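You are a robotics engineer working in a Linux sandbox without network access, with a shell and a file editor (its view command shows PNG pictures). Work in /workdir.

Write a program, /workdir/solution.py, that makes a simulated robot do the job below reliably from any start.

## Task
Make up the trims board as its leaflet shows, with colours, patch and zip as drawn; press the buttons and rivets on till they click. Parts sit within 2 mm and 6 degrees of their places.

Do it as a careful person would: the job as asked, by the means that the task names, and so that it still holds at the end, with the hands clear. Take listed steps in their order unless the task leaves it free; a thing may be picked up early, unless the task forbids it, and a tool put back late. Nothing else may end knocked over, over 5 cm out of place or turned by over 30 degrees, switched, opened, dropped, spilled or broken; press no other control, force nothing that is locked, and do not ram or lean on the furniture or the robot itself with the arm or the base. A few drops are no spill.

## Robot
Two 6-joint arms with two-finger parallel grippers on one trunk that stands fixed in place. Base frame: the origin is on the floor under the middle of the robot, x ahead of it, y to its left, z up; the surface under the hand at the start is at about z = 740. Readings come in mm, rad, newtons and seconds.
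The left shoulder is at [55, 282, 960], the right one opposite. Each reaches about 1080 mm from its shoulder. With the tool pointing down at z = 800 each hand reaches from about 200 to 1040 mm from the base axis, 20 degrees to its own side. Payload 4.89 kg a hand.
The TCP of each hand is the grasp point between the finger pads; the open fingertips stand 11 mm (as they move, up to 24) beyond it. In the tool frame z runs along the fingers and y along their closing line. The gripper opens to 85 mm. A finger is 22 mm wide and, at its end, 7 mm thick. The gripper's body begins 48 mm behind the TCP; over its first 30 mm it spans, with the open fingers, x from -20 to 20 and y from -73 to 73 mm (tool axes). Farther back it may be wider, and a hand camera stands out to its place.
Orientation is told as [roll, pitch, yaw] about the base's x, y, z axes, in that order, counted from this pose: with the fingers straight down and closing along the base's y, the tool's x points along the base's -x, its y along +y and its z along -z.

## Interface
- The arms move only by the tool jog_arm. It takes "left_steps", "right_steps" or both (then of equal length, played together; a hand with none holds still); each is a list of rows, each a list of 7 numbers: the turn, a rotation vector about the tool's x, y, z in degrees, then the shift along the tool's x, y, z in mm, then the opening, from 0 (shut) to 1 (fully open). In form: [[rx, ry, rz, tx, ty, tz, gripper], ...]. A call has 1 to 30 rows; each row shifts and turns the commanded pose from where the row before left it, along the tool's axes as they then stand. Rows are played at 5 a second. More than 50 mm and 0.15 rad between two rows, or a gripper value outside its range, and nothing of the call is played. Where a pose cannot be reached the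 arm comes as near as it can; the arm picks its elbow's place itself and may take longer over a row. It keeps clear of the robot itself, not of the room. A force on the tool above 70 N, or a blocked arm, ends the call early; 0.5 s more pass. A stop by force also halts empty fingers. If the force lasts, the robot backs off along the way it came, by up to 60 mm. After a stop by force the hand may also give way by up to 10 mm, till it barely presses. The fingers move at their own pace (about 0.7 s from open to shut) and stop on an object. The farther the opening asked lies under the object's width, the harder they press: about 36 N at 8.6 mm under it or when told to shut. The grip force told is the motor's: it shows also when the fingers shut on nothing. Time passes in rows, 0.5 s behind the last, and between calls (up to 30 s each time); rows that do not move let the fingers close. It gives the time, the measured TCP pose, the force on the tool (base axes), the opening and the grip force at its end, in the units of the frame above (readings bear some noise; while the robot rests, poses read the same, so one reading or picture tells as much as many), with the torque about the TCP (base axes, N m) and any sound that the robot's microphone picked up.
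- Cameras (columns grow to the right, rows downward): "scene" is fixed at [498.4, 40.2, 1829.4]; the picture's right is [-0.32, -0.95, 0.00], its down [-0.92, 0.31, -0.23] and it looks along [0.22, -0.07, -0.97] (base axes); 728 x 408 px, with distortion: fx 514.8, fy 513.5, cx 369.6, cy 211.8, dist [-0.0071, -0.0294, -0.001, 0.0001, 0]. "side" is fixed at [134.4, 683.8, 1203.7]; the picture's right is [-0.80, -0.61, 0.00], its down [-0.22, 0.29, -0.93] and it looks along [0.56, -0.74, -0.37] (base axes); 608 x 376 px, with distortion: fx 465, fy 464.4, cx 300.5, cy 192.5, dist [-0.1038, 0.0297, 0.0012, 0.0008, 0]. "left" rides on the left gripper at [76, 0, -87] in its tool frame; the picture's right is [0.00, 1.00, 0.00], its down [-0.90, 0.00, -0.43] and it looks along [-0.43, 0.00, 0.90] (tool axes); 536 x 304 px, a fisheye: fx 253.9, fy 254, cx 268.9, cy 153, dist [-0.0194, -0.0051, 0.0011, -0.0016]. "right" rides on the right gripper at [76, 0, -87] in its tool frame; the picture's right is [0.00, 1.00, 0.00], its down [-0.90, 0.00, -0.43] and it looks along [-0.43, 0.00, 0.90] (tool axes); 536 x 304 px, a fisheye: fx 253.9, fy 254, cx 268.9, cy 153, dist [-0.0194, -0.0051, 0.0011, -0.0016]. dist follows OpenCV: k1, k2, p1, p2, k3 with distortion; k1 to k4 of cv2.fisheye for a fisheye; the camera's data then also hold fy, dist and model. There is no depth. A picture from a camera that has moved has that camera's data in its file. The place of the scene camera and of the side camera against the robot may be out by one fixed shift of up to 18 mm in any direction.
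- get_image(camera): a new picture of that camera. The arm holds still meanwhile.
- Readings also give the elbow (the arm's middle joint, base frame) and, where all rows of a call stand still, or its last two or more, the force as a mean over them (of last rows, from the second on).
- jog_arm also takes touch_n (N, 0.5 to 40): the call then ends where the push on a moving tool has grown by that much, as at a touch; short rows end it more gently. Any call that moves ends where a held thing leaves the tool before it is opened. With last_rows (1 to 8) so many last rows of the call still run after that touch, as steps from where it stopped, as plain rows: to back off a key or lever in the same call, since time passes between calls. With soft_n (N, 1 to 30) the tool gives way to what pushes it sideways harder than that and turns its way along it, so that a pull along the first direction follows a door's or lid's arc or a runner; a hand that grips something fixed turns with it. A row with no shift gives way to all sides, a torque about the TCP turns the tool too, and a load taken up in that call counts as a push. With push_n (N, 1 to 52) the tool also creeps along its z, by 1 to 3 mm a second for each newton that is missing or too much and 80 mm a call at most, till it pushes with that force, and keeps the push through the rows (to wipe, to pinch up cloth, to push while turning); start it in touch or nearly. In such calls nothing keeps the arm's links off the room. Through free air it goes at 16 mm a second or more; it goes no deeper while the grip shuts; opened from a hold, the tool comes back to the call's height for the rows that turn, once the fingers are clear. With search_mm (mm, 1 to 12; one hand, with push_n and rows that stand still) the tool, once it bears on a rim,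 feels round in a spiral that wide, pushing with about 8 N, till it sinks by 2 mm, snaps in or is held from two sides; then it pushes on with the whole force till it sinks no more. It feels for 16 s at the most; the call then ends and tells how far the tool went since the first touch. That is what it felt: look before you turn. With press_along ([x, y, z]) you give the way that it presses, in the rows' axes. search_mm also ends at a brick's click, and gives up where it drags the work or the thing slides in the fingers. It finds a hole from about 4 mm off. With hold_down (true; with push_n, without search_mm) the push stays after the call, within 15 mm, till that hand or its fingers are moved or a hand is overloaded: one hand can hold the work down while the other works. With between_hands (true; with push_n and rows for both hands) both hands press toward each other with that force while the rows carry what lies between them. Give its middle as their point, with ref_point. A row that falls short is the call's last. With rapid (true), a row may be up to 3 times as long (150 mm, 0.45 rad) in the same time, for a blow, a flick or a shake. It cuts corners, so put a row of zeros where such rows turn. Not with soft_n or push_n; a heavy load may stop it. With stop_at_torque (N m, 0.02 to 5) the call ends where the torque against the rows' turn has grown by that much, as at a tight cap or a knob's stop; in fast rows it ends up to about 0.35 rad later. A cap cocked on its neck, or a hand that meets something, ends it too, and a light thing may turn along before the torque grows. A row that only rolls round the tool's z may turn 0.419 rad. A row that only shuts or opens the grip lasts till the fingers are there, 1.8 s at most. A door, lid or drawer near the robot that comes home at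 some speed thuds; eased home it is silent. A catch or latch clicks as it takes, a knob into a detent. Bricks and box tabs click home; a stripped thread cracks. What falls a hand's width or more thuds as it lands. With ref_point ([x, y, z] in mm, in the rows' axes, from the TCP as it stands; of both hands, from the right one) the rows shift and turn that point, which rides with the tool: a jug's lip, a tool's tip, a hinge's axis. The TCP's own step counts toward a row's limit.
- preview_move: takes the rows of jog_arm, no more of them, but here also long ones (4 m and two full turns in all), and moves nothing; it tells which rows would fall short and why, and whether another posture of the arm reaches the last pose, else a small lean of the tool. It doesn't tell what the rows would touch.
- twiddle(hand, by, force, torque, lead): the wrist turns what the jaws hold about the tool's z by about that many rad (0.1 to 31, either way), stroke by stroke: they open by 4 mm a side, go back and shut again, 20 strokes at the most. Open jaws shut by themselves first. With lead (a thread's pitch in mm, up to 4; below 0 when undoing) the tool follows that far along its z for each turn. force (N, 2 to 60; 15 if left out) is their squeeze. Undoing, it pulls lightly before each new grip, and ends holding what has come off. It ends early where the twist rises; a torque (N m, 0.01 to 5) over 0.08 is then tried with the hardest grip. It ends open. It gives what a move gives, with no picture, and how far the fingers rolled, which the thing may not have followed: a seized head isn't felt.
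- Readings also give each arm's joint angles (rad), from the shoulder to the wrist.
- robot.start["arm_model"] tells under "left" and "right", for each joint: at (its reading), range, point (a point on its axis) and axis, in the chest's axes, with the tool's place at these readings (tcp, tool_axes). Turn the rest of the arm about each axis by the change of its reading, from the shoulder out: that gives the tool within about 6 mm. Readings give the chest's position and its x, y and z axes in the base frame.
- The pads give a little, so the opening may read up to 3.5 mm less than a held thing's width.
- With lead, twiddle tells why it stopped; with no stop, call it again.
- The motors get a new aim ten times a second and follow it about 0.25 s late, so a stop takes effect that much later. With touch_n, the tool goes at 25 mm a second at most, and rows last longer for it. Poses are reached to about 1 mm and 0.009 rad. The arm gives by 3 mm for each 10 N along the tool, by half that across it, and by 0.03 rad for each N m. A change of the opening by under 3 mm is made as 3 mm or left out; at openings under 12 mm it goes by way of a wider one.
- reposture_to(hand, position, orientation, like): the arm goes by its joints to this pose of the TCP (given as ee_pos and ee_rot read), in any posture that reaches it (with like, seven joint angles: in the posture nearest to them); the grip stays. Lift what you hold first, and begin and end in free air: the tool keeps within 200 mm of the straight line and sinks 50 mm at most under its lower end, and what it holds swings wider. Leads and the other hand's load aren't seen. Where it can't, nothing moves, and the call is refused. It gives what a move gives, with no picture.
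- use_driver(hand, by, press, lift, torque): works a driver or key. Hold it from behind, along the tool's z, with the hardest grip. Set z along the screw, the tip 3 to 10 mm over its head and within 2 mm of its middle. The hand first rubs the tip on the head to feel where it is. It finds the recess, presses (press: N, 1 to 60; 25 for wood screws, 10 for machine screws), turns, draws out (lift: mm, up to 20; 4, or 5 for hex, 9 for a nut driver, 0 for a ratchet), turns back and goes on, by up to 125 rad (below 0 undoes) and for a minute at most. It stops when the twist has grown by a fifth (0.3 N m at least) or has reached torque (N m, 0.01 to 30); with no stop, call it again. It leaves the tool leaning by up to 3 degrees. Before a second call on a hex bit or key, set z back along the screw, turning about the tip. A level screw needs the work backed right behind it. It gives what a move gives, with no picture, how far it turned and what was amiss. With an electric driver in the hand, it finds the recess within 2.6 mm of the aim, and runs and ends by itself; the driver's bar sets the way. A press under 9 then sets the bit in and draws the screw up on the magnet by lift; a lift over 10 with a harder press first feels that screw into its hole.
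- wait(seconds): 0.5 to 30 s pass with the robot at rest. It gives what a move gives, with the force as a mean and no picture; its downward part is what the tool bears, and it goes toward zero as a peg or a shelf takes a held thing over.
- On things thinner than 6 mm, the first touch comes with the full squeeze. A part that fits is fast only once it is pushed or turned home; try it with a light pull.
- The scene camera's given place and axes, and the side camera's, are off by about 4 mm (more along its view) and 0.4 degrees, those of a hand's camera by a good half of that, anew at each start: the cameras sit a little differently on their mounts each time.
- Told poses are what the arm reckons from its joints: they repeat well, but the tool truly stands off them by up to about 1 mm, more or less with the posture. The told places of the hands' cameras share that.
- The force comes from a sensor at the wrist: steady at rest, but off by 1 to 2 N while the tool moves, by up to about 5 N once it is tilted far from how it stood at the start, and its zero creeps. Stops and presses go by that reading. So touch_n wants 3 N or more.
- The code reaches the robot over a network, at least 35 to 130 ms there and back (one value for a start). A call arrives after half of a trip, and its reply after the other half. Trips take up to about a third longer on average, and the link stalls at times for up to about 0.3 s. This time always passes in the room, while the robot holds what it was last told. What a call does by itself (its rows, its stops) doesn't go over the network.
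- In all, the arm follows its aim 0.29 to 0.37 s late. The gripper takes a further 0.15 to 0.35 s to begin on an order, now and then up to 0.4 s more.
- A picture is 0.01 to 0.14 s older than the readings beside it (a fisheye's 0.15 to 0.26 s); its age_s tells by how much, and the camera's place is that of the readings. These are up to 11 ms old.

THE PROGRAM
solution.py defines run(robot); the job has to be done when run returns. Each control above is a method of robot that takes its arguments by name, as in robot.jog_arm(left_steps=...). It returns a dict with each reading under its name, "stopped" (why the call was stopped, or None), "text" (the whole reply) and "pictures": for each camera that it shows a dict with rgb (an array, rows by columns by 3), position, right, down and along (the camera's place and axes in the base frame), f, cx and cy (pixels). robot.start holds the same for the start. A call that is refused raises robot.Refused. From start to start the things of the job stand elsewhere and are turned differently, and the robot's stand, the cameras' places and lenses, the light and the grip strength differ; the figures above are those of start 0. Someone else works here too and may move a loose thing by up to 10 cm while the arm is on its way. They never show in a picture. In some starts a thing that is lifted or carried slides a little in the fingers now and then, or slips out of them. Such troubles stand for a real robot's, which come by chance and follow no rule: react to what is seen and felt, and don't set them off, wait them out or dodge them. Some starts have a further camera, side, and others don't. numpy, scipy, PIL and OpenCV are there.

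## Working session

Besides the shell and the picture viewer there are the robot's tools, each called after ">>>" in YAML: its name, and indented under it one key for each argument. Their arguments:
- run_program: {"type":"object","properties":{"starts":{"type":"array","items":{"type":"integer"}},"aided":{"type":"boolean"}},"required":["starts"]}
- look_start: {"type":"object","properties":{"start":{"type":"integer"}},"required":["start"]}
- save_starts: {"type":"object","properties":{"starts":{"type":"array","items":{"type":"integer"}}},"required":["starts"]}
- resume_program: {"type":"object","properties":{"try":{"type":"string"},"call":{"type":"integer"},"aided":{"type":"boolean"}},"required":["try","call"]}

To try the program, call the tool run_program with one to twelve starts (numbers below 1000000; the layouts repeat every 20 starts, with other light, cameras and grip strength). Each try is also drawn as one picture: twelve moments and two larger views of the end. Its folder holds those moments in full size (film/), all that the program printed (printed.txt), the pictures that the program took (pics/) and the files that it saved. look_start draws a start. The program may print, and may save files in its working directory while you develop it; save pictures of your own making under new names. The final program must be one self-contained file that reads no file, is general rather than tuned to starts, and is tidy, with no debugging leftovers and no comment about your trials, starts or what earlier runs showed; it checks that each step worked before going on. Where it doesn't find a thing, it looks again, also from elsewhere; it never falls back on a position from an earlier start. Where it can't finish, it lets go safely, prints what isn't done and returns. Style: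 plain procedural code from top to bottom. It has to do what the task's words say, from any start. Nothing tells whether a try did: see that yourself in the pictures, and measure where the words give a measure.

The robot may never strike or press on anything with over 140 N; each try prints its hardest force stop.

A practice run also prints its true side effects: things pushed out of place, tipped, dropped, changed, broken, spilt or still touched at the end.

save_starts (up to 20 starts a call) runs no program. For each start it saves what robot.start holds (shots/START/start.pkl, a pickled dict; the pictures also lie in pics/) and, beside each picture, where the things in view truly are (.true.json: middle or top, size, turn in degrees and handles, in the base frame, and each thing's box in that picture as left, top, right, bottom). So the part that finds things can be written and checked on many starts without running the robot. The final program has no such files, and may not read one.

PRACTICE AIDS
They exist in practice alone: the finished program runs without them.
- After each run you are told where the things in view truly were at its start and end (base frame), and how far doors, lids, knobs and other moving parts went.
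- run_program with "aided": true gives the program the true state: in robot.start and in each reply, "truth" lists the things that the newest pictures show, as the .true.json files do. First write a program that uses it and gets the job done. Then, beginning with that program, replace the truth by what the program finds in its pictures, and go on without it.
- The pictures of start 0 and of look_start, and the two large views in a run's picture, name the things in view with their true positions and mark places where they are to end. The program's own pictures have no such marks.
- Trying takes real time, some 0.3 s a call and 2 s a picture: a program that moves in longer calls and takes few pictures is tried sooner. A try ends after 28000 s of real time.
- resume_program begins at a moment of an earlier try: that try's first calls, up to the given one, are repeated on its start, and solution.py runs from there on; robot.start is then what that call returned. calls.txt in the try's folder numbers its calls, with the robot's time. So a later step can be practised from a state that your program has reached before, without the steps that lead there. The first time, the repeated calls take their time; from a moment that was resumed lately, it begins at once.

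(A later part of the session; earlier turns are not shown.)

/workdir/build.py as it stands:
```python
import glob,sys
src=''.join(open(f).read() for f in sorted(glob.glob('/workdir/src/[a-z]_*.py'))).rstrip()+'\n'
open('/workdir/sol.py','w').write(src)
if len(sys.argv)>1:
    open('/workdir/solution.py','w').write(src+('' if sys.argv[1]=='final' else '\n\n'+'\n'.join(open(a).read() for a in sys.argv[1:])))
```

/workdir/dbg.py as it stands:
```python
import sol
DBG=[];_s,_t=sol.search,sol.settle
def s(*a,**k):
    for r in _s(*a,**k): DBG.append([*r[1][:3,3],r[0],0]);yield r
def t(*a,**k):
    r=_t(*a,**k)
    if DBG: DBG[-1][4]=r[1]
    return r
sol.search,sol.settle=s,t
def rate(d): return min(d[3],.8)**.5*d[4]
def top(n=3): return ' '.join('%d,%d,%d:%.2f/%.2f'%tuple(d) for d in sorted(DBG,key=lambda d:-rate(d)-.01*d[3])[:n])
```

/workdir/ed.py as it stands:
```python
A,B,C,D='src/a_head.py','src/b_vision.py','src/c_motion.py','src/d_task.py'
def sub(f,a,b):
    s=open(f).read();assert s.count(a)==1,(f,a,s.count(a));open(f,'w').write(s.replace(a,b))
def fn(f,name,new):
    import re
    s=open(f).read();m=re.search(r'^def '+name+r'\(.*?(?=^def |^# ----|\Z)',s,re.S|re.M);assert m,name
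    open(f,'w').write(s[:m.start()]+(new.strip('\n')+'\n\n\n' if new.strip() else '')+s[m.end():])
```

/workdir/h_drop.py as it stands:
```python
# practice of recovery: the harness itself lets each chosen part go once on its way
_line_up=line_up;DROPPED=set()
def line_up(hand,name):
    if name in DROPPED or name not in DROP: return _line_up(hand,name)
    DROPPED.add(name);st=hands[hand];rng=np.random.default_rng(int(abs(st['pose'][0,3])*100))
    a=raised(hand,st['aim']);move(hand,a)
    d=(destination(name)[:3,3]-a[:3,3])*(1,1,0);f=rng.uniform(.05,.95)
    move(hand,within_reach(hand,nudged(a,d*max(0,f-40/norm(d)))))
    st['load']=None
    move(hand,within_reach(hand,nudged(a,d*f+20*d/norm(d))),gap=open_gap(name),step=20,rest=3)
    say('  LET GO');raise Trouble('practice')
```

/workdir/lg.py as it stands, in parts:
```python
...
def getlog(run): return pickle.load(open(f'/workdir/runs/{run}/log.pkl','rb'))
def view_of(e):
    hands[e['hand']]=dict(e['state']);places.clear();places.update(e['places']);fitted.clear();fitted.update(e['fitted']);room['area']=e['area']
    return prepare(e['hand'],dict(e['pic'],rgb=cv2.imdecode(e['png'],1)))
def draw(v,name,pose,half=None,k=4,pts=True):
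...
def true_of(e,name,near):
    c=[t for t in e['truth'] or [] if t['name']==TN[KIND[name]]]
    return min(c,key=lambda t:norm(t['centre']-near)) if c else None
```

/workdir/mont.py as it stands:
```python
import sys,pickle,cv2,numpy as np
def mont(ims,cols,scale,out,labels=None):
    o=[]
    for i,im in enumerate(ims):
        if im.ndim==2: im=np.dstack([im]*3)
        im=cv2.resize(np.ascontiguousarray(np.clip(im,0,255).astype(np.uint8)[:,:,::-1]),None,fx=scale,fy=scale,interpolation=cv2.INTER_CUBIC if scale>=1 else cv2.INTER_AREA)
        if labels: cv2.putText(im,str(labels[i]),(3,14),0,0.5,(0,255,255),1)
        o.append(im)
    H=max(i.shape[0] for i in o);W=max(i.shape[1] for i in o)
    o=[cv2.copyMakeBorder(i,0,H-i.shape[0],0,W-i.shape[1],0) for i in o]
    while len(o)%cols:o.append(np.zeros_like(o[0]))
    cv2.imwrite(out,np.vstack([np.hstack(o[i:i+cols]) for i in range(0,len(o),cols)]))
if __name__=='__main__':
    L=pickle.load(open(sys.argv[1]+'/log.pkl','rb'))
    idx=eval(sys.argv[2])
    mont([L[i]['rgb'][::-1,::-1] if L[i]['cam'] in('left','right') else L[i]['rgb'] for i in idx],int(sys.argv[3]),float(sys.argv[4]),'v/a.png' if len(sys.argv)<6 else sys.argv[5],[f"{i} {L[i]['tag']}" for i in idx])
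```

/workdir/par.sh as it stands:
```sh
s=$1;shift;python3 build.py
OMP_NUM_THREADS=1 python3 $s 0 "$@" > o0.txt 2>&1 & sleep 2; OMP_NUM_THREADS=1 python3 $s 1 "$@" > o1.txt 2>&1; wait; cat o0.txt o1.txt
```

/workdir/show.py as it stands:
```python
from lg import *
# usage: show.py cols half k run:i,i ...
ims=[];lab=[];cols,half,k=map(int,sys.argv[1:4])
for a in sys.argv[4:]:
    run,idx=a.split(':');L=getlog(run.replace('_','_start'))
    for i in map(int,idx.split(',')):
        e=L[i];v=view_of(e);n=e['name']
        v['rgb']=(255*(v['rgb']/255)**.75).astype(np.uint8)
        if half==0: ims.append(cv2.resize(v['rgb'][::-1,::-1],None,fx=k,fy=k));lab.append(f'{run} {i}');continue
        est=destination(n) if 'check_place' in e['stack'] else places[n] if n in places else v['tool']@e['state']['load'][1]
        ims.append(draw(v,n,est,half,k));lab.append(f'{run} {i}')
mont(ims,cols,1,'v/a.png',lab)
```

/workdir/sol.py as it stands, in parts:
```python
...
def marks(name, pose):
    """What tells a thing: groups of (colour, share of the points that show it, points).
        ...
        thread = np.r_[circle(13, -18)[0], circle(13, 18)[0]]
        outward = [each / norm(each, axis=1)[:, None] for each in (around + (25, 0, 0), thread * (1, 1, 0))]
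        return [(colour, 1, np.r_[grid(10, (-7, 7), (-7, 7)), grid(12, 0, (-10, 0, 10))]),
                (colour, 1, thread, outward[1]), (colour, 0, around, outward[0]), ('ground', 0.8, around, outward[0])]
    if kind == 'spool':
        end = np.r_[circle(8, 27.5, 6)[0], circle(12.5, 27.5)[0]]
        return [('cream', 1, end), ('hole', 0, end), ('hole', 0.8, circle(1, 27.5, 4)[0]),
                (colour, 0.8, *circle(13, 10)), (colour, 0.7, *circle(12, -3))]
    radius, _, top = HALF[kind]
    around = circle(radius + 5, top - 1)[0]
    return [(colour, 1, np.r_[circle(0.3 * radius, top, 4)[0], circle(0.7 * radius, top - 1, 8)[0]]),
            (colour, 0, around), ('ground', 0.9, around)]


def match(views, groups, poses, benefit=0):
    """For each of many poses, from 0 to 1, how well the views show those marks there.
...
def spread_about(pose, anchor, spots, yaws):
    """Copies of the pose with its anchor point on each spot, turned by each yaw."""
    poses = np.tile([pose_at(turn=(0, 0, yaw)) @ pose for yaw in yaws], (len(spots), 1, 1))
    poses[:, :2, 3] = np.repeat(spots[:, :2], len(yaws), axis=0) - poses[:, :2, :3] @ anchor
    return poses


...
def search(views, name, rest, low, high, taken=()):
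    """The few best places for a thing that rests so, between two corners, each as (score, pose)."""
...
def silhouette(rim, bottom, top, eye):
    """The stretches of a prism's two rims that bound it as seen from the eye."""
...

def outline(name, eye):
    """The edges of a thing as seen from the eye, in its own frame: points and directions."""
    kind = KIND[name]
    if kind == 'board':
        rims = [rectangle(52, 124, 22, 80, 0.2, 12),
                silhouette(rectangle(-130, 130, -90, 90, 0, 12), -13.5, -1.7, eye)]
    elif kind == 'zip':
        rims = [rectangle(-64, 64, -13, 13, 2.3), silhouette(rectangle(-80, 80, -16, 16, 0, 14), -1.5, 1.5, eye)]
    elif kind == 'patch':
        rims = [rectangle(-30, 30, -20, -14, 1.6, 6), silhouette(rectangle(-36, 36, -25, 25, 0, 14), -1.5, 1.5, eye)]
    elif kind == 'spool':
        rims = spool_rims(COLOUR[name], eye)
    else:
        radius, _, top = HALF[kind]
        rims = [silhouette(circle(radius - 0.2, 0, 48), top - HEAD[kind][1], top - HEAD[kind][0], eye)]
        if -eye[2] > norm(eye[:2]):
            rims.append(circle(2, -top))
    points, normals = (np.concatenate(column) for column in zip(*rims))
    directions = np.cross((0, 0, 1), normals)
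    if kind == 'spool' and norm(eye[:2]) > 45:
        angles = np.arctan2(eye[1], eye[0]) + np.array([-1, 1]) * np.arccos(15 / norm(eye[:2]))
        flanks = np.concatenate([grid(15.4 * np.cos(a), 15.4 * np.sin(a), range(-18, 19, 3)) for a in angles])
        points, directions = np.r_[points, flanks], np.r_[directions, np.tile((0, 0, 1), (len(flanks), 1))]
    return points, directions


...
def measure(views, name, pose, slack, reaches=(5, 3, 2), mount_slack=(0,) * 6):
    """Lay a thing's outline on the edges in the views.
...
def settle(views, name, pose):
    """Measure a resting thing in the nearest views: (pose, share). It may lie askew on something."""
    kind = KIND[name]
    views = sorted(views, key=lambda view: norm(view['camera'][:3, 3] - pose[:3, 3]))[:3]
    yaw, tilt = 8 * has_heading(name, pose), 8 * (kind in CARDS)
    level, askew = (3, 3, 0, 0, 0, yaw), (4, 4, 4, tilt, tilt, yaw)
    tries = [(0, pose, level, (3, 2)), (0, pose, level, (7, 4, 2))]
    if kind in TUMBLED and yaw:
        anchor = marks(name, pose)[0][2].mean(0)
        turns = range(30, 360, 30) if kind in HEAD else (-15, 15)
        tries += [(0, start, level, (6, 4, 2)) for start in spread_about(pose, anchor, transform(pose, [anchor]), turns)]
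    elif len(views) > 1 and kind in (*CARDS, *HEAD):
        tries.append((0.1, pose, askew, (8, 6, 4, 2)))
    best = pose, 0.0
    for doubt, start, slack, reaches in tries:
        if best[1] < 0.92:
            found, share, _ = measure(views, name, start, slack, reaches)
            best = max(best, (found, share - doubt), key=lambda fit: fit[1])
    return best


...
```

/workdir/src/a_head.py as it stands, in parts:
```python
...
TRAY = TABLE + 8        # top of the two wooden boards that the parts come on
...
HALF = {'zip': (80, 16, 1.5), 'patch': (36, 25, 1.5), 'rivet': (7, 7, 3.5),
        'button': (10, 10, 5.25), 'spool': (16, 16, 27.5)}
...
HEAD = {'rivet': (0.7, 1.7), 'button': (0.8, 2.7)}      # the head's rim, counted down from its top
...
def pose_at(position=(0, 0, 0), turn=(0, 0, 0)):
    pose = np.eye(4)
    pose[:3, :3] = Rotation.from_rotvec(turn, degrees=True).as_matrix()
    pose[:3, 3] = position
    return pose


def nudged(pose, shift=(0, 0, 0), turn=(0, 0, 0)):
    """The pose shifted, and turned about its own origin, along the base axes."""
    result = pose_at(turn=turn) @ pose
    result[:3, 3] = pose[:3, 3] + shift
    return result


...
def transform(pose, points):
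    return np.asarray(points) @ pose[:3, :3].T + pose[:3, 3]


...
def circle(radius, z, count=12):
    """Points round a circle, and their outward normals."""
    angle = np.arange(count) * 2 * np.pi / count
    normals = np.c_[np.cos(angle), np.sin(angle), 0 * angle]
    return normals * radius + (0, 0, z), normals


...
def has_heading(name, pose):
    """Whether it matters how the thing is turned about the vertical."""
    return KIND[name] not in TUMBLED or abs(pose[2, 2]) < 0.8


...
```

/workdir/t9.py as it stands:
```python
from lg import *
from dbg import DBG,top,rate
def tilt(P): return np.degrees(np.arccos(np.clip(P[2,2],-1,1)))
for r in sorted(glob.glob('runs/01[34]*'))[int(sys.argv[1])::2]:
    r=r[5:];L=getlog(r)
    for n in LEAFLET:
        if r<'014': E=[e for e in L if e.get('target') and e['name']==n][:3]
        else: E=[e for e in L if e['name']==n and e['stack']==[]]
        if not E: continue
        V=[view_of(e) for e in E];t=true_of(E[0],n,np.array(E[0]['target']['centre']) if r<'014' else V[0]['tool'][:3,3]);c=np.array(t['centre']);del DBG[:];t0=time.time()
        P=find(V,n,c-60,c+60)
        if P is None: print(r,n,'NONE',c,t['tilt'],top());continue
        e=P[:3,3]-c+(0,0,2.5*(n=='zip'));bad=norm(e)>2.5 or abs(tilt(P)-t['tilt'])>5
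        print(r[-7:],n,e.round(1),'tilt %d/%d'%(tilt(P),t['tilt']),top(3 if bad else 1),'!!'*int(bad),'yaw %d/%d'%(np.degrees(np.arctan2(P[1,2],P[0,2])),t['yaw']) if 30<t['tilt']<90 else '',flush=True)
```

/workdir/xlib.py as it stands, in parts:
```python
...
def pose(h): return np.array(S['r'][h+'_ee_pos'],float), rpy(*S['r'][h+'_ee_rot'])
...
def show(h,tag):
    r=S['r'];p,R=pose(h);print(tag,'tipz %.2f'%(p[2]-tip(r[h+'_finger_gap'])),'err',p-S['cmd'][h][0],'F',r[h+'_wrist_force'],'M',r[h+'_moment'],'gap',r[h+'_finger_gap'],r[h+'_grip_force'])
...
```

```bash
cd /workdir && rm -f v/a.png; cat > t.py <<'E'
from lg import *
ims=[];lab=[]
for r,n in (('013_start6','silver button'),('013_start7','silver button'),('013_start9','silver button'),('014_start5','second rivet'),('014_start5','red button'),('013_start6','black button')):
    L=getlog(r)
    if r<'014': E=[e for e in L if e.get('target') and e['name']==n][:3]
    else: E=[e for e in L if e['name']==n and e['stack']==[]][:3]
    V=[view_of(e) for e in E];t=true_of(E[0],n,np.array(E[0]['target']['centre']) if r<'014' else V[0]['tool'][:3,3]);c=np.array(t['centre'])
    P=pose_at(c,(0,-t['tilt'],0))
    if 30<t['tilt']<90: P,sh=max((measure(V,n,nudged(P,turn=(0,0,a)),(3,3,0,0,0,8),(6,4,2))[:2] for a in range(0,360,15)),key=lambda f:f[1])
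    else: P,sh=settle(V,n,pose_at(c,(0,180*(t['tilt']>90),0)))
    print(r,n,P[:3,3]-c,'%.2f'%sh,np.array([match(V,[g],P[None])[0] for g in marks(n,P)]))
    for v in V: ims.append(draw(v,n,P,26,5));lab.append(r)
mont(ims,6,1,'v/a.png',lab)
E
python3 t.py
```

```text
013_start6 silver button [-0.09 -0.14  0.  ] 0.95 [1.   0.07 1.  ]
013_start7 silver button [ 0.33 -0.11  0.  ] 0.62 [1. 0. 1.]
013_start9 silver button [-0.36  0.37  0.  ] 0.70 [0.97 1.   1.  ]
014_start5 second rivet [ 0.69 -0.72  0.  ] 0.76 [0.56 0.85 0.85]
014_start5 red button [ 0.03 -0.07  0.  ] 0.68 [1.   0.78 0.82]
013_start6 black button [1.19 0.46 0.  ] 0.80 [0.9  0.61 1.  ]
```

View /workdir/v/a.png

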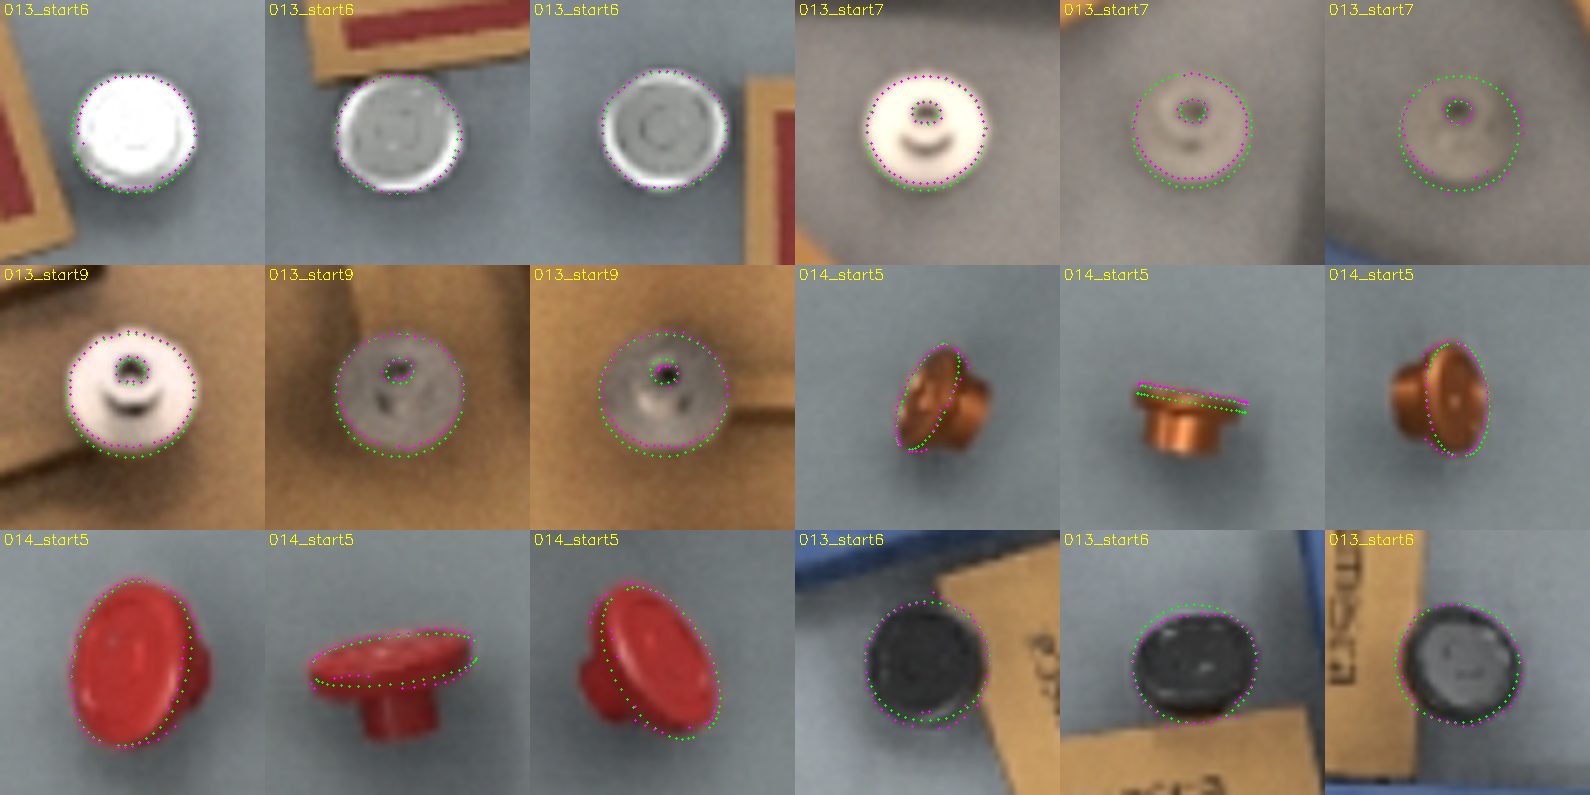

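```bash
cd /workdir && python3 - <<'E'
from ed import *
sub(B,'''    around = circle(radius + 5, top - 1)[0]
    return [(colour, 1, np.r_[circle(0.3 * radius, top, 4)[0], circle(0.7 * radius, top - 1, 8)[0]]),
            (colour, 0, around), ('ground', 0.9, around)]
''','''    if colour == 'silver' and pose[2, 3] < TRAY + 2:
        colour = 'white'    # only this narrower range tells silver from the grey table
    head = np.r_[circle(0.3 * radius, top, 4)[0], circle(0.7 * radius, top - 1, 8)[0]]
    around = circle(radius + 5, 0)[0] @ pose[:3, :3] + (0, 0, (top - 1) * pose[2, 2] ** 2)
    body = [circle(2, 1, 4)[0], head, circle(3, 1 - top, 4)[0]] if has_heading(name, pose) else [head]
    return [*((colour, 1, points) for points in body), (colour, 0, around), ('ground', 0.9, around)]
''')
sub(B,'''        radius, _, top = HALF[kind]
        rims = [silhouette(circle(radius - 0.2, 0, 48), top - HEAD[kind][1], top - HEAD[kind][0], eye)]
        if -eye[2] > norm(eye[:2]):
            rims.append(circle(2, -top))
''','''        rims = stud_rims(kind, eye)
''')
sub(B,'''def outline(name, eye):''','''def stud_rims(kind, eye):
    """The rims of a button or a rivet: of its head, and of its hole or its shank where they show."""
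    (radius, _, top), (upper, lower) = HALF[kind], HEAD[kind]
    steep = eye[2] / (norm(eye[:2]) + 1e-9)
    if steep < -1:
        return [circle(radius - 0.1, top - lower + 0.4, 48), circle(2, -top)]
    points, normals = silhouette(circle(radius - 0.2, 0, 48), top - lower, top - upper, eye)
    if steep > 0.9:
        return [(points, normals)]
    toward_shank = eye * (1, 1, 0) / norm(eye[:2]) * np.sign(steep)
    free = normals @ toward_shank < 0.8
    end, outward = circle(4.3, -top, 24)
    shown = outward @ toward_shank > 0.4
    return [(points[free], normals[free]), (end[shown], outward[shown])]


def outline(name, eye):''')
sub(B,'''        anchor = marks(name, pose)[0][2].mean(0)
        turns = range(30, 360, 30) if kind in HEAD else (-15, 15)
        tries += [(0, start, level, (6, 4, 2)) for start in spread_about(pose, anchor, transform(pose, [anchor]), turns)]
''','''        tries += [(0, nudged(pose, turn=(0, 0, turn)), level, (6, 4, 2)) for turn in (-15, 15, -30, 30)]
''')
E
python3 t.py;  bash par.sh t9.py | grep -E "!!|NONE|yaw|silver|/180"
```

```text
013_start6 silver button [-0.09 -0.14  0.  ] 0.95 [0.96 0.87 1.  ]
013_start7 silver button [ 0.34 -0.13  0.  ] 0.71 [0.87 0.95 1.  ]
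013_start9 silver button [-0.3   0.48  0.94] 0.83 [0.97 1.   1.  ]
014_start5 second rivet [ 0.35 -0.54  0.  ] 0.72 [1.   0.72 0.99 1.   1.  ]
014_start5 red button [-0.39  0.25  0.  ] 0.81 [1. 1. 1. 1. 1.]
013_start6 black button [1.19 0.46 0.  ] 0.80 [0.9  0.61 1.  ]
_start6 second rivet [-34.8  -6.3   0.5] tilt 0/180 806,150,757:0.51/1.00 841,157,757:0.35/0.96 803,152,757:0.44/0.77 !! 
_start6 gold button [0.  0.2 0.4] tilt 180/180 811,191,745:0.96/0.84  
_start6 silver button [-0.1 -0.2  0.2] tilt 0/0 766,227,745:0.91/0.96  
_start6 black button [ 1.5  0.6 -1.8] tilt 0/23 841,196,745:0.60/0.90 841,196,753:0.47/0.75 841,196,753:0.61/0.63 !! 
_start6 red button [-0.1 -0.5  0.2] tilt 180/180 831,166,759:0.63/0.98  
_start8 gold button [-1.7 -0.9  0.2] tilt 180/180 875,136,753:1.00/0.91  
_start8 silver button [-0.5  0.1 -0. ] tilt 0/0 825,87,753:1.00/0.94  
_start1 red button [-0.5 -0.3 -0.1] tilt 49/49 559,266,746:1.00/0.93  yaw 8/-92
_start7 first rivet [ 0.  -0.7  1.5] tilt 0/11 781,65,751:0.71/0.78 781,63,751:0.69/0.51 780,65,743:0.63/0.51 !! 
_start7 gold button [0.4 0.5 0.2] tilt 180/180 673,-39,759:0.92/0.93  
_start7 silver button [ 0.4 -0.1  0.2] tilt 180/180 743,47,745:0.83/0.77  
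_start9 silver button [-0.4  0.5 -6.4] tilt 0/180 714,95,753:0.67/0.81 713,93,761:0.97/0.64 713,95,753:0.98/0.62 !! 
_start9 black button [-0.5  0.1  0.2] tilt 180/180 529,-120,745:0.96/0.98  
_start9 red button [-0.1 -0.6  0.2] tilt 180/180 779,139,753:0.98/0.92  
014_start5 second rivet NONE [561. 309. 746.] 61 561,308,745:0.72/0.47 562,308,743:0.70/0.41 561,306,751:0.68/0.35
_start5 red button [-0.3  0.2 -0.1] tilt 49/49 559,268,746:1.00/0.79  yaw 7/-92
```

```bash
cd /workdir && cat > t.py <<'E'
from lg import *
r,n='014_start5','second rivet'
L=getlog(r);E=[e for e in L if e['name']==n and e['stack']==[]];V=[view_of(e) for e in E];print(len(V));c=np.array([561,309,746.])
P0=pose_at((561,309,745.7),(0,-61,0))
def hd(P): return np.degrees(np.arctan2(P[1,2],P[0,2]))
for a in range(0,360,30):
    P,sh,_=measure(V,n,nudged(P0,turn=(0,0,a)),(3,3,0,0,0,8),(6,4,2));print(a,P[:3,3],'%d %.2f'%(hd(P),sh),np.array([match(V,[g],P[None])[0] for g in marks(n,P)]))
for s,P in search(V,n,nudged(P0,(-561,-309,0)),c-60,c+60): print(s,P[:3,3],hd(P));P,sh=settle(V,n,P);print(P[:3,3],hd(P),sh)
E
python3 t.py
```

```text
3
0 [562.71 308.43 745.7 ] 170 0.48 [0.99 0.79 0.75 1.   1.  ]
30 [561.75 309.14 745.7 ] -157 0.32 [1.   0.71 0.84 1.   1.  ]
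60 [562.42 309.24 745.7 ] -122 0.52 [1.   0.8  0.77 1.   1.  ]
90 [561.82 309.97 745.7 ] -81 0.45 [0.99 0.77 0.83 1.   1.  ]
120 [561.3  310.02 745.7 ] -68 0.45 [1.   0.79 0.66 1.   1.  ]
150 [561.26 308.7  745.7 ] -18 0.71 [1.   0.79 0.99 1.   1.  ]
180 [561.4  308.46 745.7 ] -6 0.70 [1.   0.75 0.99 1.   1.  ]
210 [561.36 308.4  745.7 ] 2 0.65 [1.   0.73 0.98 1.   1.  ]
240 [561.05 306.56 745.7 ] 50 0.47 [1.   0.77 0.6  1.   1.  ]
270 [562.99 306.85 745.7 ] 89 0.35 [0.88 0.68 0.52 1.   1.  ]
300 [562.88 307.96 745.7 ] 130 0.38 [0.98 0.8  0.57 1.   1.  ]
330 [562.54 308.18 745.7 ] 159 0.45 [1.   0.8  0.78 1.   1.  ]
0.7193519155503175 [561.6  308.13 745.7 ] 89.24999999999999
[560.8  306.51 745.7 ] 47.3346418024709 0.47183098591549294
```

```bash
cd /workdir && python3 - <<'E'
from ed import *
sub(B,'''        tries += [(0, nudged(pose, turn=(0, 0, turn)), level, (6, 4, 2)) for turn in (-15, 15, -30, 30)]
''','''        turns = range(30, 360, 30) if kind in HEAD else (-15, 15)
        tries += [(0, nudged(pose, turn=(0, 0, turn)), level, (6, 4, 2)) for turn in turns]
''')
E
python3 t.py | tail -2; echo "DROP=set(LEAFLET)" > h_which.py; python3 build.py harness.py h_which.py h_drop.py
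```

```text
0.7193519155503175 [561.6  308.13 745.7 ] 89.24999999999999
[561.27 308.64 745.7 ] -17.51925199209234 0.7092198581560284
```

>>> run_program:
  starts: [10,17]
  aided: true

```text
start 10: the program ran to its end; ended at 2068 s after 1027 calls; force stops 1, the hardest at 75 N; side effects: none; picture: runs/017_start10/film.png
truly, at the start (base frame, mm): trims board middle [598.0, 40.0, 761.0], turned -2.0 degrees; sample spool middle [535.0, -265.0, 755.0], turned 95.0 degrees; sample spool middle [708.0, -203.0, 775.0], turned -111.0 degrees; sample spool middle [605.0, -124.0, 755.0], turned 173.0 degrees; waist patch middle [579.0, 246.0, 758.0], turned -91.0 degrees; zip card middle [641.0, -266.0, 761.0], turned -96.0 degrees; tack button middle [674.0, 269.0, 761.0], turned -91.0 degrees; tack button middle [677.0, 369.0, 761.0], turned -91.0 degrees; tack button middle [673.0, 219.0, 761.0], turned -91.0 degrees; tack button middle [675.0, 319.0, 761.0], turned -91.0 degrees; patch rivet middle [582.0, 371.0, 759.0], turned -91.0 degrees; patch rivet middle [581.0, 326.0, 759.0], turned -91.0 degrees; button board middle [620.0, 295.0, 749.0], turned -91.0 degrees; spool board middle [686.0, -271.0, 750.0], turned -96.0 degrees; trims board leaflet middle [911.0, -208.0, 873.0], turned -90.0 degrees
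truly, at the end (base frame, mm): trims board middle [598.0, 40.0, 761.0], turned -2.0 degrees; sample spool middle [535.0, -265.0, 755.0], turned 95.0 degrees; sample spool middle [713.0, -206.0, 775.0], turned -111.0 degrees; sample spool middle [603.0, -122.0, 755.0], turned 172.0 degrees; waist patch middle [683.0, -8.0, 755.0], turned -2.0 degrees; zip card middle [558.0, 40.0, 758.0], turned -2.0 degrees; tack button middle [492.0, -14.0, 759.0], turned -133.0 degrees; tack button middle [588.0, 149.0, 745.0], turned 80.0 degrees; tack button middle [673.0, 219.0, 761.0], turned -91.0 degrees; tack button middle [675.0, 319.0, 761.0], turned -91.0 degrees; patch rivet middle [710.0, -8.0, 761.0], turned -96.0 degrees; patch rivet middle [658.0, -7.0, 761.0], turned -123.0 degrees; button board middle [620.0, 295.0, 749.0], turned -92.0 degrees; spool board middle [690.0, -273.0, 750.0], turned -96.0 degrees
Looking again: practice.
Looking again: something is in the way at the zip.
Looking again: something is in the way at the zip.
Looking again: the right hand lost its part.
Looking again: the right hand lost its part.
Looking again: practice.
Looking again: practice.
Looking again: something is in the way at the second rivet.
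Looking again: practice.
Looking again: practice.
Looking again: something is in the way at the gold button.
Looking again: the left arm did not get there: stopped in row 3 (left hand): the force on the tool passed its limit at 75 N (the readings are from after the stop); the commanded pose is now the measured one.
Looking again: practice.
Looking again: the silver button does not keep still.
Looking again: the silver button does not keep still.
Looking again: the silver button does not keep still.
Looking again: the silver button does not keep still.
Looking again: the silver button does not keep still.
Stopped: the silver button could not be put on.
Not done: silver button, black button, red button, yellow spool, white spool, green spool

start 17: the program ran to its end; ended at 859 s after 432 calls; force stops 0; side effects: none; picture: runs/017_start17/film.png
truly, at the start (base frame, mm): trims board middle [803.0, 32.0, 761.0], turned -166.0 degrees; sample spool middle [879.0, -396.0, 755.0], turned 165.0 degrees; sample spool middle [949.0, -112.0, 755.0], turned -4.0 degrees; sample spool middle [898.0, -223.0, 775.0], turned 131.0 degrees; waist patch middle [778.0, 254.0, 758.0], turned -100.0 degrees; zip card middle [799.0, -237.0, 761.0], turned -99.0 degrees; tack button middle [876.0, 263.0, 761.0], turned -100.0 degrees; tack button middle [893.0, 361.0, 761.0], turned -100.0 degrees; tack button middle [868.0, 213.0, 761.0], turned -100.0 degrees; tack button middle [885.0, 312.0, 761.0], turned -100.0 degrees; patch rivet middle [799.0, 377.0, 759.0], turned -100.0 degrees; patch rivet middle [792.0, 332.0, 759.0], turned -100.0 degrees; spool board middle [844.0, -244.0, 750.0], turned -99.0 degrees; button board middle [826.0, 296.0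, 749.0], turned -100.0 degrees
truly, at the end (base frame, mm): trims board middle [803.0, 32.0, 761.0], turned -166.0 degrees; sample spool middle [879.0, -396.0, 755.0], turned 165.0 degrees; sample spool middle [949.0, -112.0, 755.0], turned -4.0 degrees; sample spool middle [898.0, -223.0, 775.0], turned 131.0 degrees; waist patch middle [708.0, 54.0, 755.0], turned -166.0 degrees; zip card middle [841.0, 44.0, 758.0], turned -166.0 degrees; tack button middle [878.0, 263.0, 761.0], turned -99.0 degrees; tack button middle [895.0, 361.0, 761.0], turned -99.0 degrees; tack button middle [870.0, 213.0, 761.0], turned -99.0 degrees; tack button middle [886.0, 312.0, 761.0], turned -99.0 degrees; patch rivet middle [775.0, 257.0, 751.0], turned -109.0 degrees; patch rivet middle [733.0, 60.0, 761.0], turned 45.0 degrees
Looking again: practice.
Looking again: the left hand lost its part.
Looking again: practice.
Looking again: something is in the way at the second rivet.
Looking again: something is in the way at the second rivet.
Looking again: something is in the way at the second rivet.
Looking again: something is in the way at the second rivet.
Looking again: something is in the way at the second rivet.
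Looking again: something is in the way at the second rivet.
Stopped: the second rivet could not be put on.
Not done: second rivet, gold button, silver button, black button, red button, yellow spool, white spool, green spool
```

```bash
cd /workdir; grep -v -E "NOT seated|survey pic [0-9]+ \[\]|check pic|thread True|calibr|heard" runs/017_start10/dev.txt | cut -c1-150 | head -100; echo; grep -v -E "NOT seated|survey pic [0-9]+ \[\]|check pic|thread True|calibr|heard" runs/017_start17/dev.txt | cut -c1-150 | head -44
```

```text
  55.5 == zip
  92.5   approach pic 15 right [ 0.    0.   83.96] sh 0.99 true-est [-0.23  0.04  2.5 ] z 761.0 tilt 0
  96.9   gap 31.9 tip z 755.2 F [ 0.2 -0.2 -0.2]
 103.5   LET GO
 103.5 TROUBLE put_on practice pic 15
 111.7    new place sample spool [603.0, -122.0, 755.0] 171.0 90
 111.7    new place zip card [622.0, -178.0, 752.0] -119.0 0
 173.2   approach pic 27 right [-0.98 -1.88 61.26] sh 0.93 true-est [-0.43  0.21  2.57] z 752.0 tilt 0
 175.8     ['pick', 'move'] ['stopped in row 8 (right hand): the force on the tool changed by as much as was asked; the commanded ']
 176.8 TROUBLE pick something is in the way at the zip pic 27
 214.6 survey pic 38 ['patch off 3']
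 261.4   approach pic 43 right [   0.     0.  -118.7] sh 0.97 true-est [-0.16  0.04  2.5 ] z 752.0 tilt 0
 263.9     ['pick', 'move'] ['stopped in row 8 (right hand): the force on the tool changed by as much as was asked; the commanded ']
 264.9 TROUBLE pick something is in the way at the zip pic 43
 333.4   approach pic 55 right [ 0.    0.   61.26] sh 0.99 true-est [-0.24  0.45  2.5 ] z 752.0 tilt 0
 337.9   gap 31.9 tip z 748.6 F [0.7 1.2 5.3]
 343.3     ['line_up', 'move'] ['stopped in row 9 (right hand): the held thing left the tool; the commanded pose is now the measured ']
 343.3 TROUBLE move the right hand lost its part pic 55
 352.5    new place sample spool [713.0, -206.0, 775.0] -111.0 0
 352.5    new place sample spool [600.0, -121.0, 756.0] 172.0 90
 352.5    new place zip card [586.0, -84.0, 772.0] -64.0 13
 439.7 survey pic 74 ['green spool MISSING']
 455.2   approach pic 79 right [ -0.     0.   -63.65] sh 0.96 true-est [-0.28 -0.18  2.71] z 772.0 tilt 13
 459.6   gap 31.9 tip z 763.3 F [0.  0.2 0. ]
 475.9     ['set_down', 'move'] ['stopped in row 17 (right hand): the force on the tool changed by as much as was asked; the commanded']
 479.5   set down zip [ 366.  -230.   741.5]
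 485.1    new place zip card [366.0, -230.0, 744.0] -76.0 0
 491.5   approach pic 82 right [  0.     0.   103.71] sh 0.98 true-est [0.4  0.22 2.5 ] z 744.0 tilt 0
 494.5     ['pick', 'move'] ['stopped in row 9 (right hand): the force on the tool changed by as much as was asked; the commanded ']
 497.1   gap 31.9 tip z 740.5 F [0.  0.4 0.3]
 501.6 TROUBLE move the right hand lost its part pic 82
 511.0    new place zip card [412.0, -163.0, 744.0] -58.0 0
 571.8   approach pic 94 right [  0.     0.   -58.02] sh 1.00 true-est [-0.35 -0.18  2.5 ] z 744.0 tilt 0
 574.9     ['pick', 'move'] ['stopped in row 9 (right hand): the force on the tool changed by as much as was asked; the commanded ']
 577.5   gap 31.9 tip z 740.6 F [ 0.1 -0.1  0.3]
 583.4   load pic 95 slip [-0.14  0.14 -0.01] [ 0.   -0.14  0.09] sh 1.00 true-est [ 0.46 -0.1   3.21] z 834.0 tilt 0
 585.4   load pic 96 slip [ 0.2  -0.07 -0.01] [0.   0.01 0.05] sh 1.00 true-est [-0.03 -0.09  3.42] z 780.0 tilt 0
 596.7    new place zip card [558.0, 40.0, 758.0] -2.0 0
 596.7 == patch
 608.5   approach pic 99 left [  0.     0.   -91.32] sh 0.87 true-est [-0.19  0.59 -0.5 ] z 758.0 tilt 0
 613.5   gap 49.9 tip z 756.3 F [ 0.3 -0.2  0.6]
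 620.4   LET GO
 620.4 TROUBLE put_on practice pic 99
 628.6    new place waist patch [617.0, 151.0, 751.0] -80.0 13
 706.1   approach pic 115 left [  0.     0.   -79.03] sh 0.98 true-est [-1.21  0.96  0.93] z 751.0 tilt 13
 710.5   gap 49.9 tip z 742.1 F [0.  0.2 0.1]
 727.0     ['set_down', 'move'] ['stopped in row 17 (left hand): the force on the tool changed by as much as was asked; the commanded ']
 730.3   set down patch [386.  220.  741.5]
 735.9    new place waist patch [386.0, 220.0, 741.0] 76.0 0
 741.8   approach pic 118 left [ 0.   0.  76.3] sh 0.46 true-est [-0.22  0.91 -0.5 ] z 741.0 tilt 0
 747.0   gap 49.9 tip z 740.2 F [-0.8 -0.1  5.7]
 753.4   load pic 119 slip [ 0.48 -0.17  0.02] [-0.01 -0.44  0.05] sh 0.95 true-est [-0.51  0.41  0.18] z 830.0 tilt 0
 755.4   load pic 120 slip [ 0.05 -0.01 -0.02] [-0.    0.58 -0.01] sh 1.00 true-est [-0.46  0.13  0.4 ] z 774.0 tilt 0
 766.1    new place waist patch [683.0, -8.0, 755.0] -2.0 0
 766.1 == first rivet
 774.4   approach pic 123 left [0. 0. 0.] sh 0.94 true-est [-0.7   0.07 -0.5 ] z 759.0 tilt 0
 778.9   gap 13.7 tip z 758.0 F [-0.3  0.5  0. ]
 785.0   LET GO
 785.0 TROUBLE put_on practice pic 123
 792.6    new place patch rivet [601.0, 273.0, 751.0] -99.0 0
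 798.2   board True [-0.24  1.59] -0.57 sh 1.00
 846.8   approach pic 135 left [ 0.  0. -0.] sh 0.96 true-est [-0.13  0.14 -0.5 ] z 759.0 tilt 0
 851.5   gap 13.7 tip z 758.1 F [-0.4  0.  -0.3]
 859.7   load pic 137 slip [0.01 0.   0.  ] [0. 0. 0.] sh 0.57 true-est [-0.13  0.06  0.7 ] z 776.0 tilt 0
 870.5    new place patch rivet [658.0, -7.0, 762.0] -123.0 0
 883.3 == second rivet
 892.9   nearby moved 4.1 pic 141 true-est [ 3.25  1.97 -2.7 ] z 751.0 tilt 0 zz 0.48
 899.4   nearby moved 4.7 pic 142 true-est [-1.25  1.02 -2.7 ] z 751.0 tilt 0 zz 0.48
 905.8   approach pic 142 left [0. 0. 0.] sh 0.55 true-est [-0.5   0.83 -0.5 ] z 751.0 tilt 0
 908.4     ['pick', 'move'] ['stopped in row 9 (left hand): the force on the tool changed by as much as was asked; the commanded p']
 909.4 TROUBLE pick something is in the way at the second rivet pic 142
 983.9   approach pic 155 left [ 0.  0. 50.] sh 0.89 true-est [-0.45  0.8  -0.5 ] z 751.0 tilt 0
 988.1   gap 13.2 tip z 750.4 F [-0.2  0.  -0.2]
 994.8   LET GO
 994.8 TROUBLE put_on practice pic 155
1002.9    new place patch rivet [630.0, 160.0, 743.0] -86.0 0
1079.0   approach pic 171 left [0. 0. 0.] sh 0.99 true-est [-0.81  0.88 -0.5 ] z 743.0 tilt 0
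1083.8   gap 13.7 tip z 742.3 F [-0.3  0.   0.2]
1089.2   board True [-0.42 -1.56] 0.26 sh 1.00
1091.2   load pic 173 slip [0.01 0.   0.  ] [0. 0. 0.] sh 0.57 true-est [-0.48  1.03  0.7 ] z 776.0 tilt 0
1102.0    new place patch rivet [710.0, -8.0, 762.0] -96.0 0
1116.2 == gold button
1124.5   approach pic 177 left [0. 0. 0.] sh 0.96 true-est [-1.15  0.64 -0.25] z 761.0 tilt 0
1129.6   gap 19.9 tip z 760.1 F [ 0.1 -0.5  0.2]
1136.6   LET GO
1136.6 TROUBLE put_on practice pic 177
1144.6    new place tack button [540.0, 45.0, 766.0] 79.0 163
1149.1   board True [-0.06  2.19] -0.53 sh 0.87
1163.8 survey pic 184 ['gold button off 5']
1203.3   nearby moved 4.6 pic 189 true-est [-0.92 -0.64  5.1 ] z 766.0 tilt 163 zz 0.66
1203.3   nearby moved 4.8 pic 189 true-est [2.96 2.21 5.1 ] z 766.0 tilt 163 zz 0.66
1219.2   approach pic 190 left [-35.  -0. -90.] sh 0.55 true-est [-0.07 -0.41  6.75] z 766.0 tilt 163
1221.7     ['pick', 'move'] ['stopped in row 9 (left hand): the force on the tool changed by as much as was asked; the commanded p']
1222.7 TROUBLE pick something is in the way at the gold button pic 190
1252.0 survey pic 197 ['gold button off 6']
1295.8   nearby moved 5.5 pic 203 true-est [ 0.24 -5.39  6.75] z 766.0 tilt 163 zz -1.00
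1295.8   nearby moved 6.1 pic 203 true-est [-0.86  0.56  5.1 ] z 766.0 tilt 163 zz 0.66
1304.2   approach pic 203 left [-0.22 -3.99 -3.15] sh 0.65 true-est [-0.86  0.56  5.1 ] z 766.0 tilt 163
1308.6   gap 19.7 tip z 759.7 F [ 0.4 -0.4  0. ]
1325.4     ['set_down', 'move'] ['stopped in row 17 (left hand): the force on the tool changed by as much as was asked; the commanded ']

  57.6 == zip
  85.8   approach pic 15 right [ 0.   0.  81.2] sh 0.99 true-est [-0.22  0.42  2.5 ] z 761.0 tilt 0
  90.5   gap 32.0 tip z 755.3 F [ 0.1  1.  -0.1]
  97.2   LET GO
  97.2 TROUBLE put_on practice pic 15
 107.2    new place zip card [820.0, -57.0, 758.0] -108.0 0
 161.1   approach pic 27 right [ 0.04  0.09 72.03] sh 0.94 true-est [0.39 0.01 3.11] z 758.0 tilt 0
 164.3     ['pick', 'move'] ['stopped in row 9 (right hand): the force on the tool changed by as much as was asked; the commanded ']
 166.9   gap 32.0 tip z 754.8 F [-0.3 -0.1  2. ]
 172.9   load pic 28 slip [-0.06 -0.1   0.02] [-0.    0.52  0.03] sh 0.38 true-est [0.12 0.25 3.49] z 834.0 tilt 0
 177.1   load pic 29 slip [ 0.04  0.06 -0.01] [-0.   -0.2   0.03] sh 0.98 true-est [0.41 0.4  3.2 ] z 780.0 tilt 1
 188.5    new place zip card [842.0, 44.0, 758.0] -166.0 0
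 188.5 == patch
 201.3   approach pic 32 left [   0.      0.   -100.06] sh 0.87 true-est [-0.52  1.41 -0.5 ] z 758.0 tilt 0
 206.3   gap 49.9 tip z 755.3 F [0.  0.6 0.2]
 209.4     ['put_on', 'move'] ['stopped in row 2 (left hand): the held thing left the tool; the commanded pose is now the measured o']
 209.4 TROUBLE move the left hand lost its part pic 32
 213.4    new place waist patch [749.0, 259.0, 756.0] -100.0 14
 243.9 survey pic 43 ['white spool off 141']
 290.3   approach pic 48 left [-0.    0.   80.44] sh 0.95 true-est [ 0.25 -0.21  0.85] z 756.0 tilt 14
 294.9   gap 49.1 tip z 748.4 F [-0.8 -0.2  4.2]
 311.3     ['set_down', 'move'] ['stopped in row 17 (left hand): the force on the tool changed by as much as was asked; the commanded ']
 314.9   set down patch [658.  175.  741.5]
 320.1    new place waist patch [658.0, 174.0, 741.0] -110.0 0
 327.1   approach pic 51 left [   0.      0.   -110.44] sh 0.88 true-est [-0.11 -0.15 -0.5 ] z 741.0 tilt 0
 331.8   gap 49.9 tip z 740.6 F [0.2 0.4 4.3]
 337.6   load pic 52 slip [-0.08 -0.02 -0.01] [-0.    0.   -0.08] sh 1.00 true-est [ 0.23  0.01 -0.5 ] z 830.0 tilt 0
 339.6   load pic 53 slip [ 0.37  0.17 -0.  ] [-0.    0.15  0.01] sh 0.98 true-est [0.65 0.07 0.51] z 774.0 tilt 0
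 350.4    new place waist patch [709.0, 54.0, 755.0] -166.0 0
 350.4 == first rivet
 360.9   approach pic 56 left [0. 0. 0.] sh 1.00 true-est [ 0.02  0.24 -0.5 ] z 759.0 tilt 0
 365.9   gap 13.3 tip z 757.6 F [-0.3  0.4  0.6]
 372.3   LET GO
 372.3 TROUBLE put_on practice pic 56
 375.0    new place patch rivet [775.0, 257.0, 751.0] -109.0 0
 431.4   approach pic 68 left [ 0.  0. -0.] sh 0.98 true-est [-0.51 -0.21 -0.5 ] z 759.0 tilt 0
 436.2   gap 13.3 tip z 758.0 F [ 0.8 -0.4  0.9]
 446.4   load pic 70 slip [-0.  0.  0.] [0. 0. 0.] sh 0.50 true-est [-0.61  0.29  0.4 ] z 776.0 tilt 0
 457.4    new place patch rivet [733.0, 60.0, 762.0] 44.0 0
 470.2 == second rivet
 482.9   approach pic 74 left [ 0.  0. -0.] sh 0.87 true-est [-0.47  0.15 -0.44] z 751.0 tilt 0
 486.1     ['pick', 'move'] ['stopped in row 8 (left hand): the force on the tool changed by as much as was asked; the commanded p']
 487.2 TROUBLE pick something is in the way at the second rivet pic 74
 553.9   nearby moved 4.4 pic 87 true-est [-5.19 -2.66 -2.7 ] z 751.0 tilt 0 zz 0.48
```

```bash
cd /workdir && grep -v -E "NOT seated|survey pic [0-9]+ \[\]|check pic|thread True|calibr|heard" runs/017_start10/dev.txt | cut -c1-140 | sed -n '101,135p'; tail -1 runs/017_start10/dev.txt; rm -f v/a.png; python3 show.py 3 0 1 017_10:27,142,190 017_17:74,43,42 017_10:204,207,208
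```

```text
1328.9   set down gold button [386.   145.   745.25]
1339.2   nearby moved 8.1 pic 207  zz 1.00
1348.6   nearby moved 4.3 pic 209  zz 1.00
1348.6   approach pic 209 left [0. 0. 0.] sh 0.45 
1352.7     ['pick', 'move'] ['stopped in row 9 (left hand): the force on the tool changed by as much as was asked; the commanded p']
1355.4   gap 19.7 tip z 740.1 F [-0.4  0.5 -0.5]
1365.4   load pic 211 slip [0. 0. 0.] [0. 0. 0.] sh 0.80 true-est [-0.26  0.73  5.75] z 782.0 tilt 179
1376.3    new place tack button [489.0, -11.0, 764.0] 28.0 146
1383.8     ['press_home', 'move'] ['stopped in row 3 (left hand): the force on the tool passed its limit at 75 N (the readings are from ']
1383.8 TROUBLE move the left arm did not get there: stopped in row 3 (left hand): the force on the tool passed its limit at 75 N (the readin
1393.0    new place tack button [482.0, -3.0, 759.0] 15.0 180
1460.7   approach pic 228 right [-26.81 -22.5  -50.  ] sh 0.45 true-est [ 0.59 -0.46 -0.25] z 759.0 tilt 180
1465.5   gap 19.9 tip z 754.2 F [ 0.2 -0.4  0.6]
1484.6     ['set_down', 'move'] ['stopped in row 18 (right hand): the force on the tool changed by as much as was asked; the commanded']
1488.0   set down gold button [ 446.   -230.    745.25]
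1495.0    new place tack button [442.0, -240.0, 745.0] -2.0 0
1499.5   nearby moved 10.7 pic 232 true-est [ 0.49 -0.34 -0.25] z 745.0 tilt 0 zz 1.00
1507.3   approach pic 234 right [ 0.  0. -0.] sh 1.00 true-est [ 0.3  -0.36 -0.25] z 745.0 tilt 0
1512.0   gap 19.9 tip z 744.3 F [0.1 0.  0. ]
1521.8   load pic 236 slip [0. 0. 0.] [0. 0. 0.] sh 0.28 true-est [ 0.03 -0.42 -0.35] z 776.0 tilt 0
1532.9    new place tack button [492.0, -14.0, 761.0] -134.0 0
1542.7     press z 788.3 F [-3.9 -5.7 33.1]
1546.9 == silver button
1558.4   approach pic 240 left [ 0.  0. -0.] sh 0.95 true-est [-0.66  0.99 -1.03] z 761.0 tilt 0
1563.2   gap 19.9 tip z 761.9 F [0.1 0.1 0.5]
1570.3   LET GO
1570.3 TROUBLE put_on practice pic 240
1578.1    new place tack button [588.0, 149.0, 745.0] 80.0 180
1637.4   nearby moved 76.7 pic 252 true-est [-59.25  52.39 -14.25] z 745.0 tilt 180 zz 1.00
1643.0   nearby moved 78.1 pic 253 true-est [-0.24  1.22 -0.25] z 745.0 tilt 180 zz -1.00
1653.8   nearby moved 79.4 pic 255 true-est [-75.6  29.9 -15.9] z 745.0 tilt 180 zz 0.66
1659.1   nearby moved 82.1 pic 256 true-est [ 1.3   1.05 -0.25] z 745.0 tilt 180 zz -1.00
1664.1 TROUBLE approach the silver button does not keep still pic 257
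1729.8   nearby moved 76.4 pic 269 true-est [-58.91  51.91 -14.25] z 745.0 tilt 180 zz 1.00
1735.8   nearby moved 77.5 pic 270 true-est [-0.21  1.23 -0.25] z 745.0 tilt 180 zz -1.00
2068.2 END cpu 534 pics 330 ['black button', 'green spool', 'red button', 'silver button', 'white spool', 'yellow spool']
```

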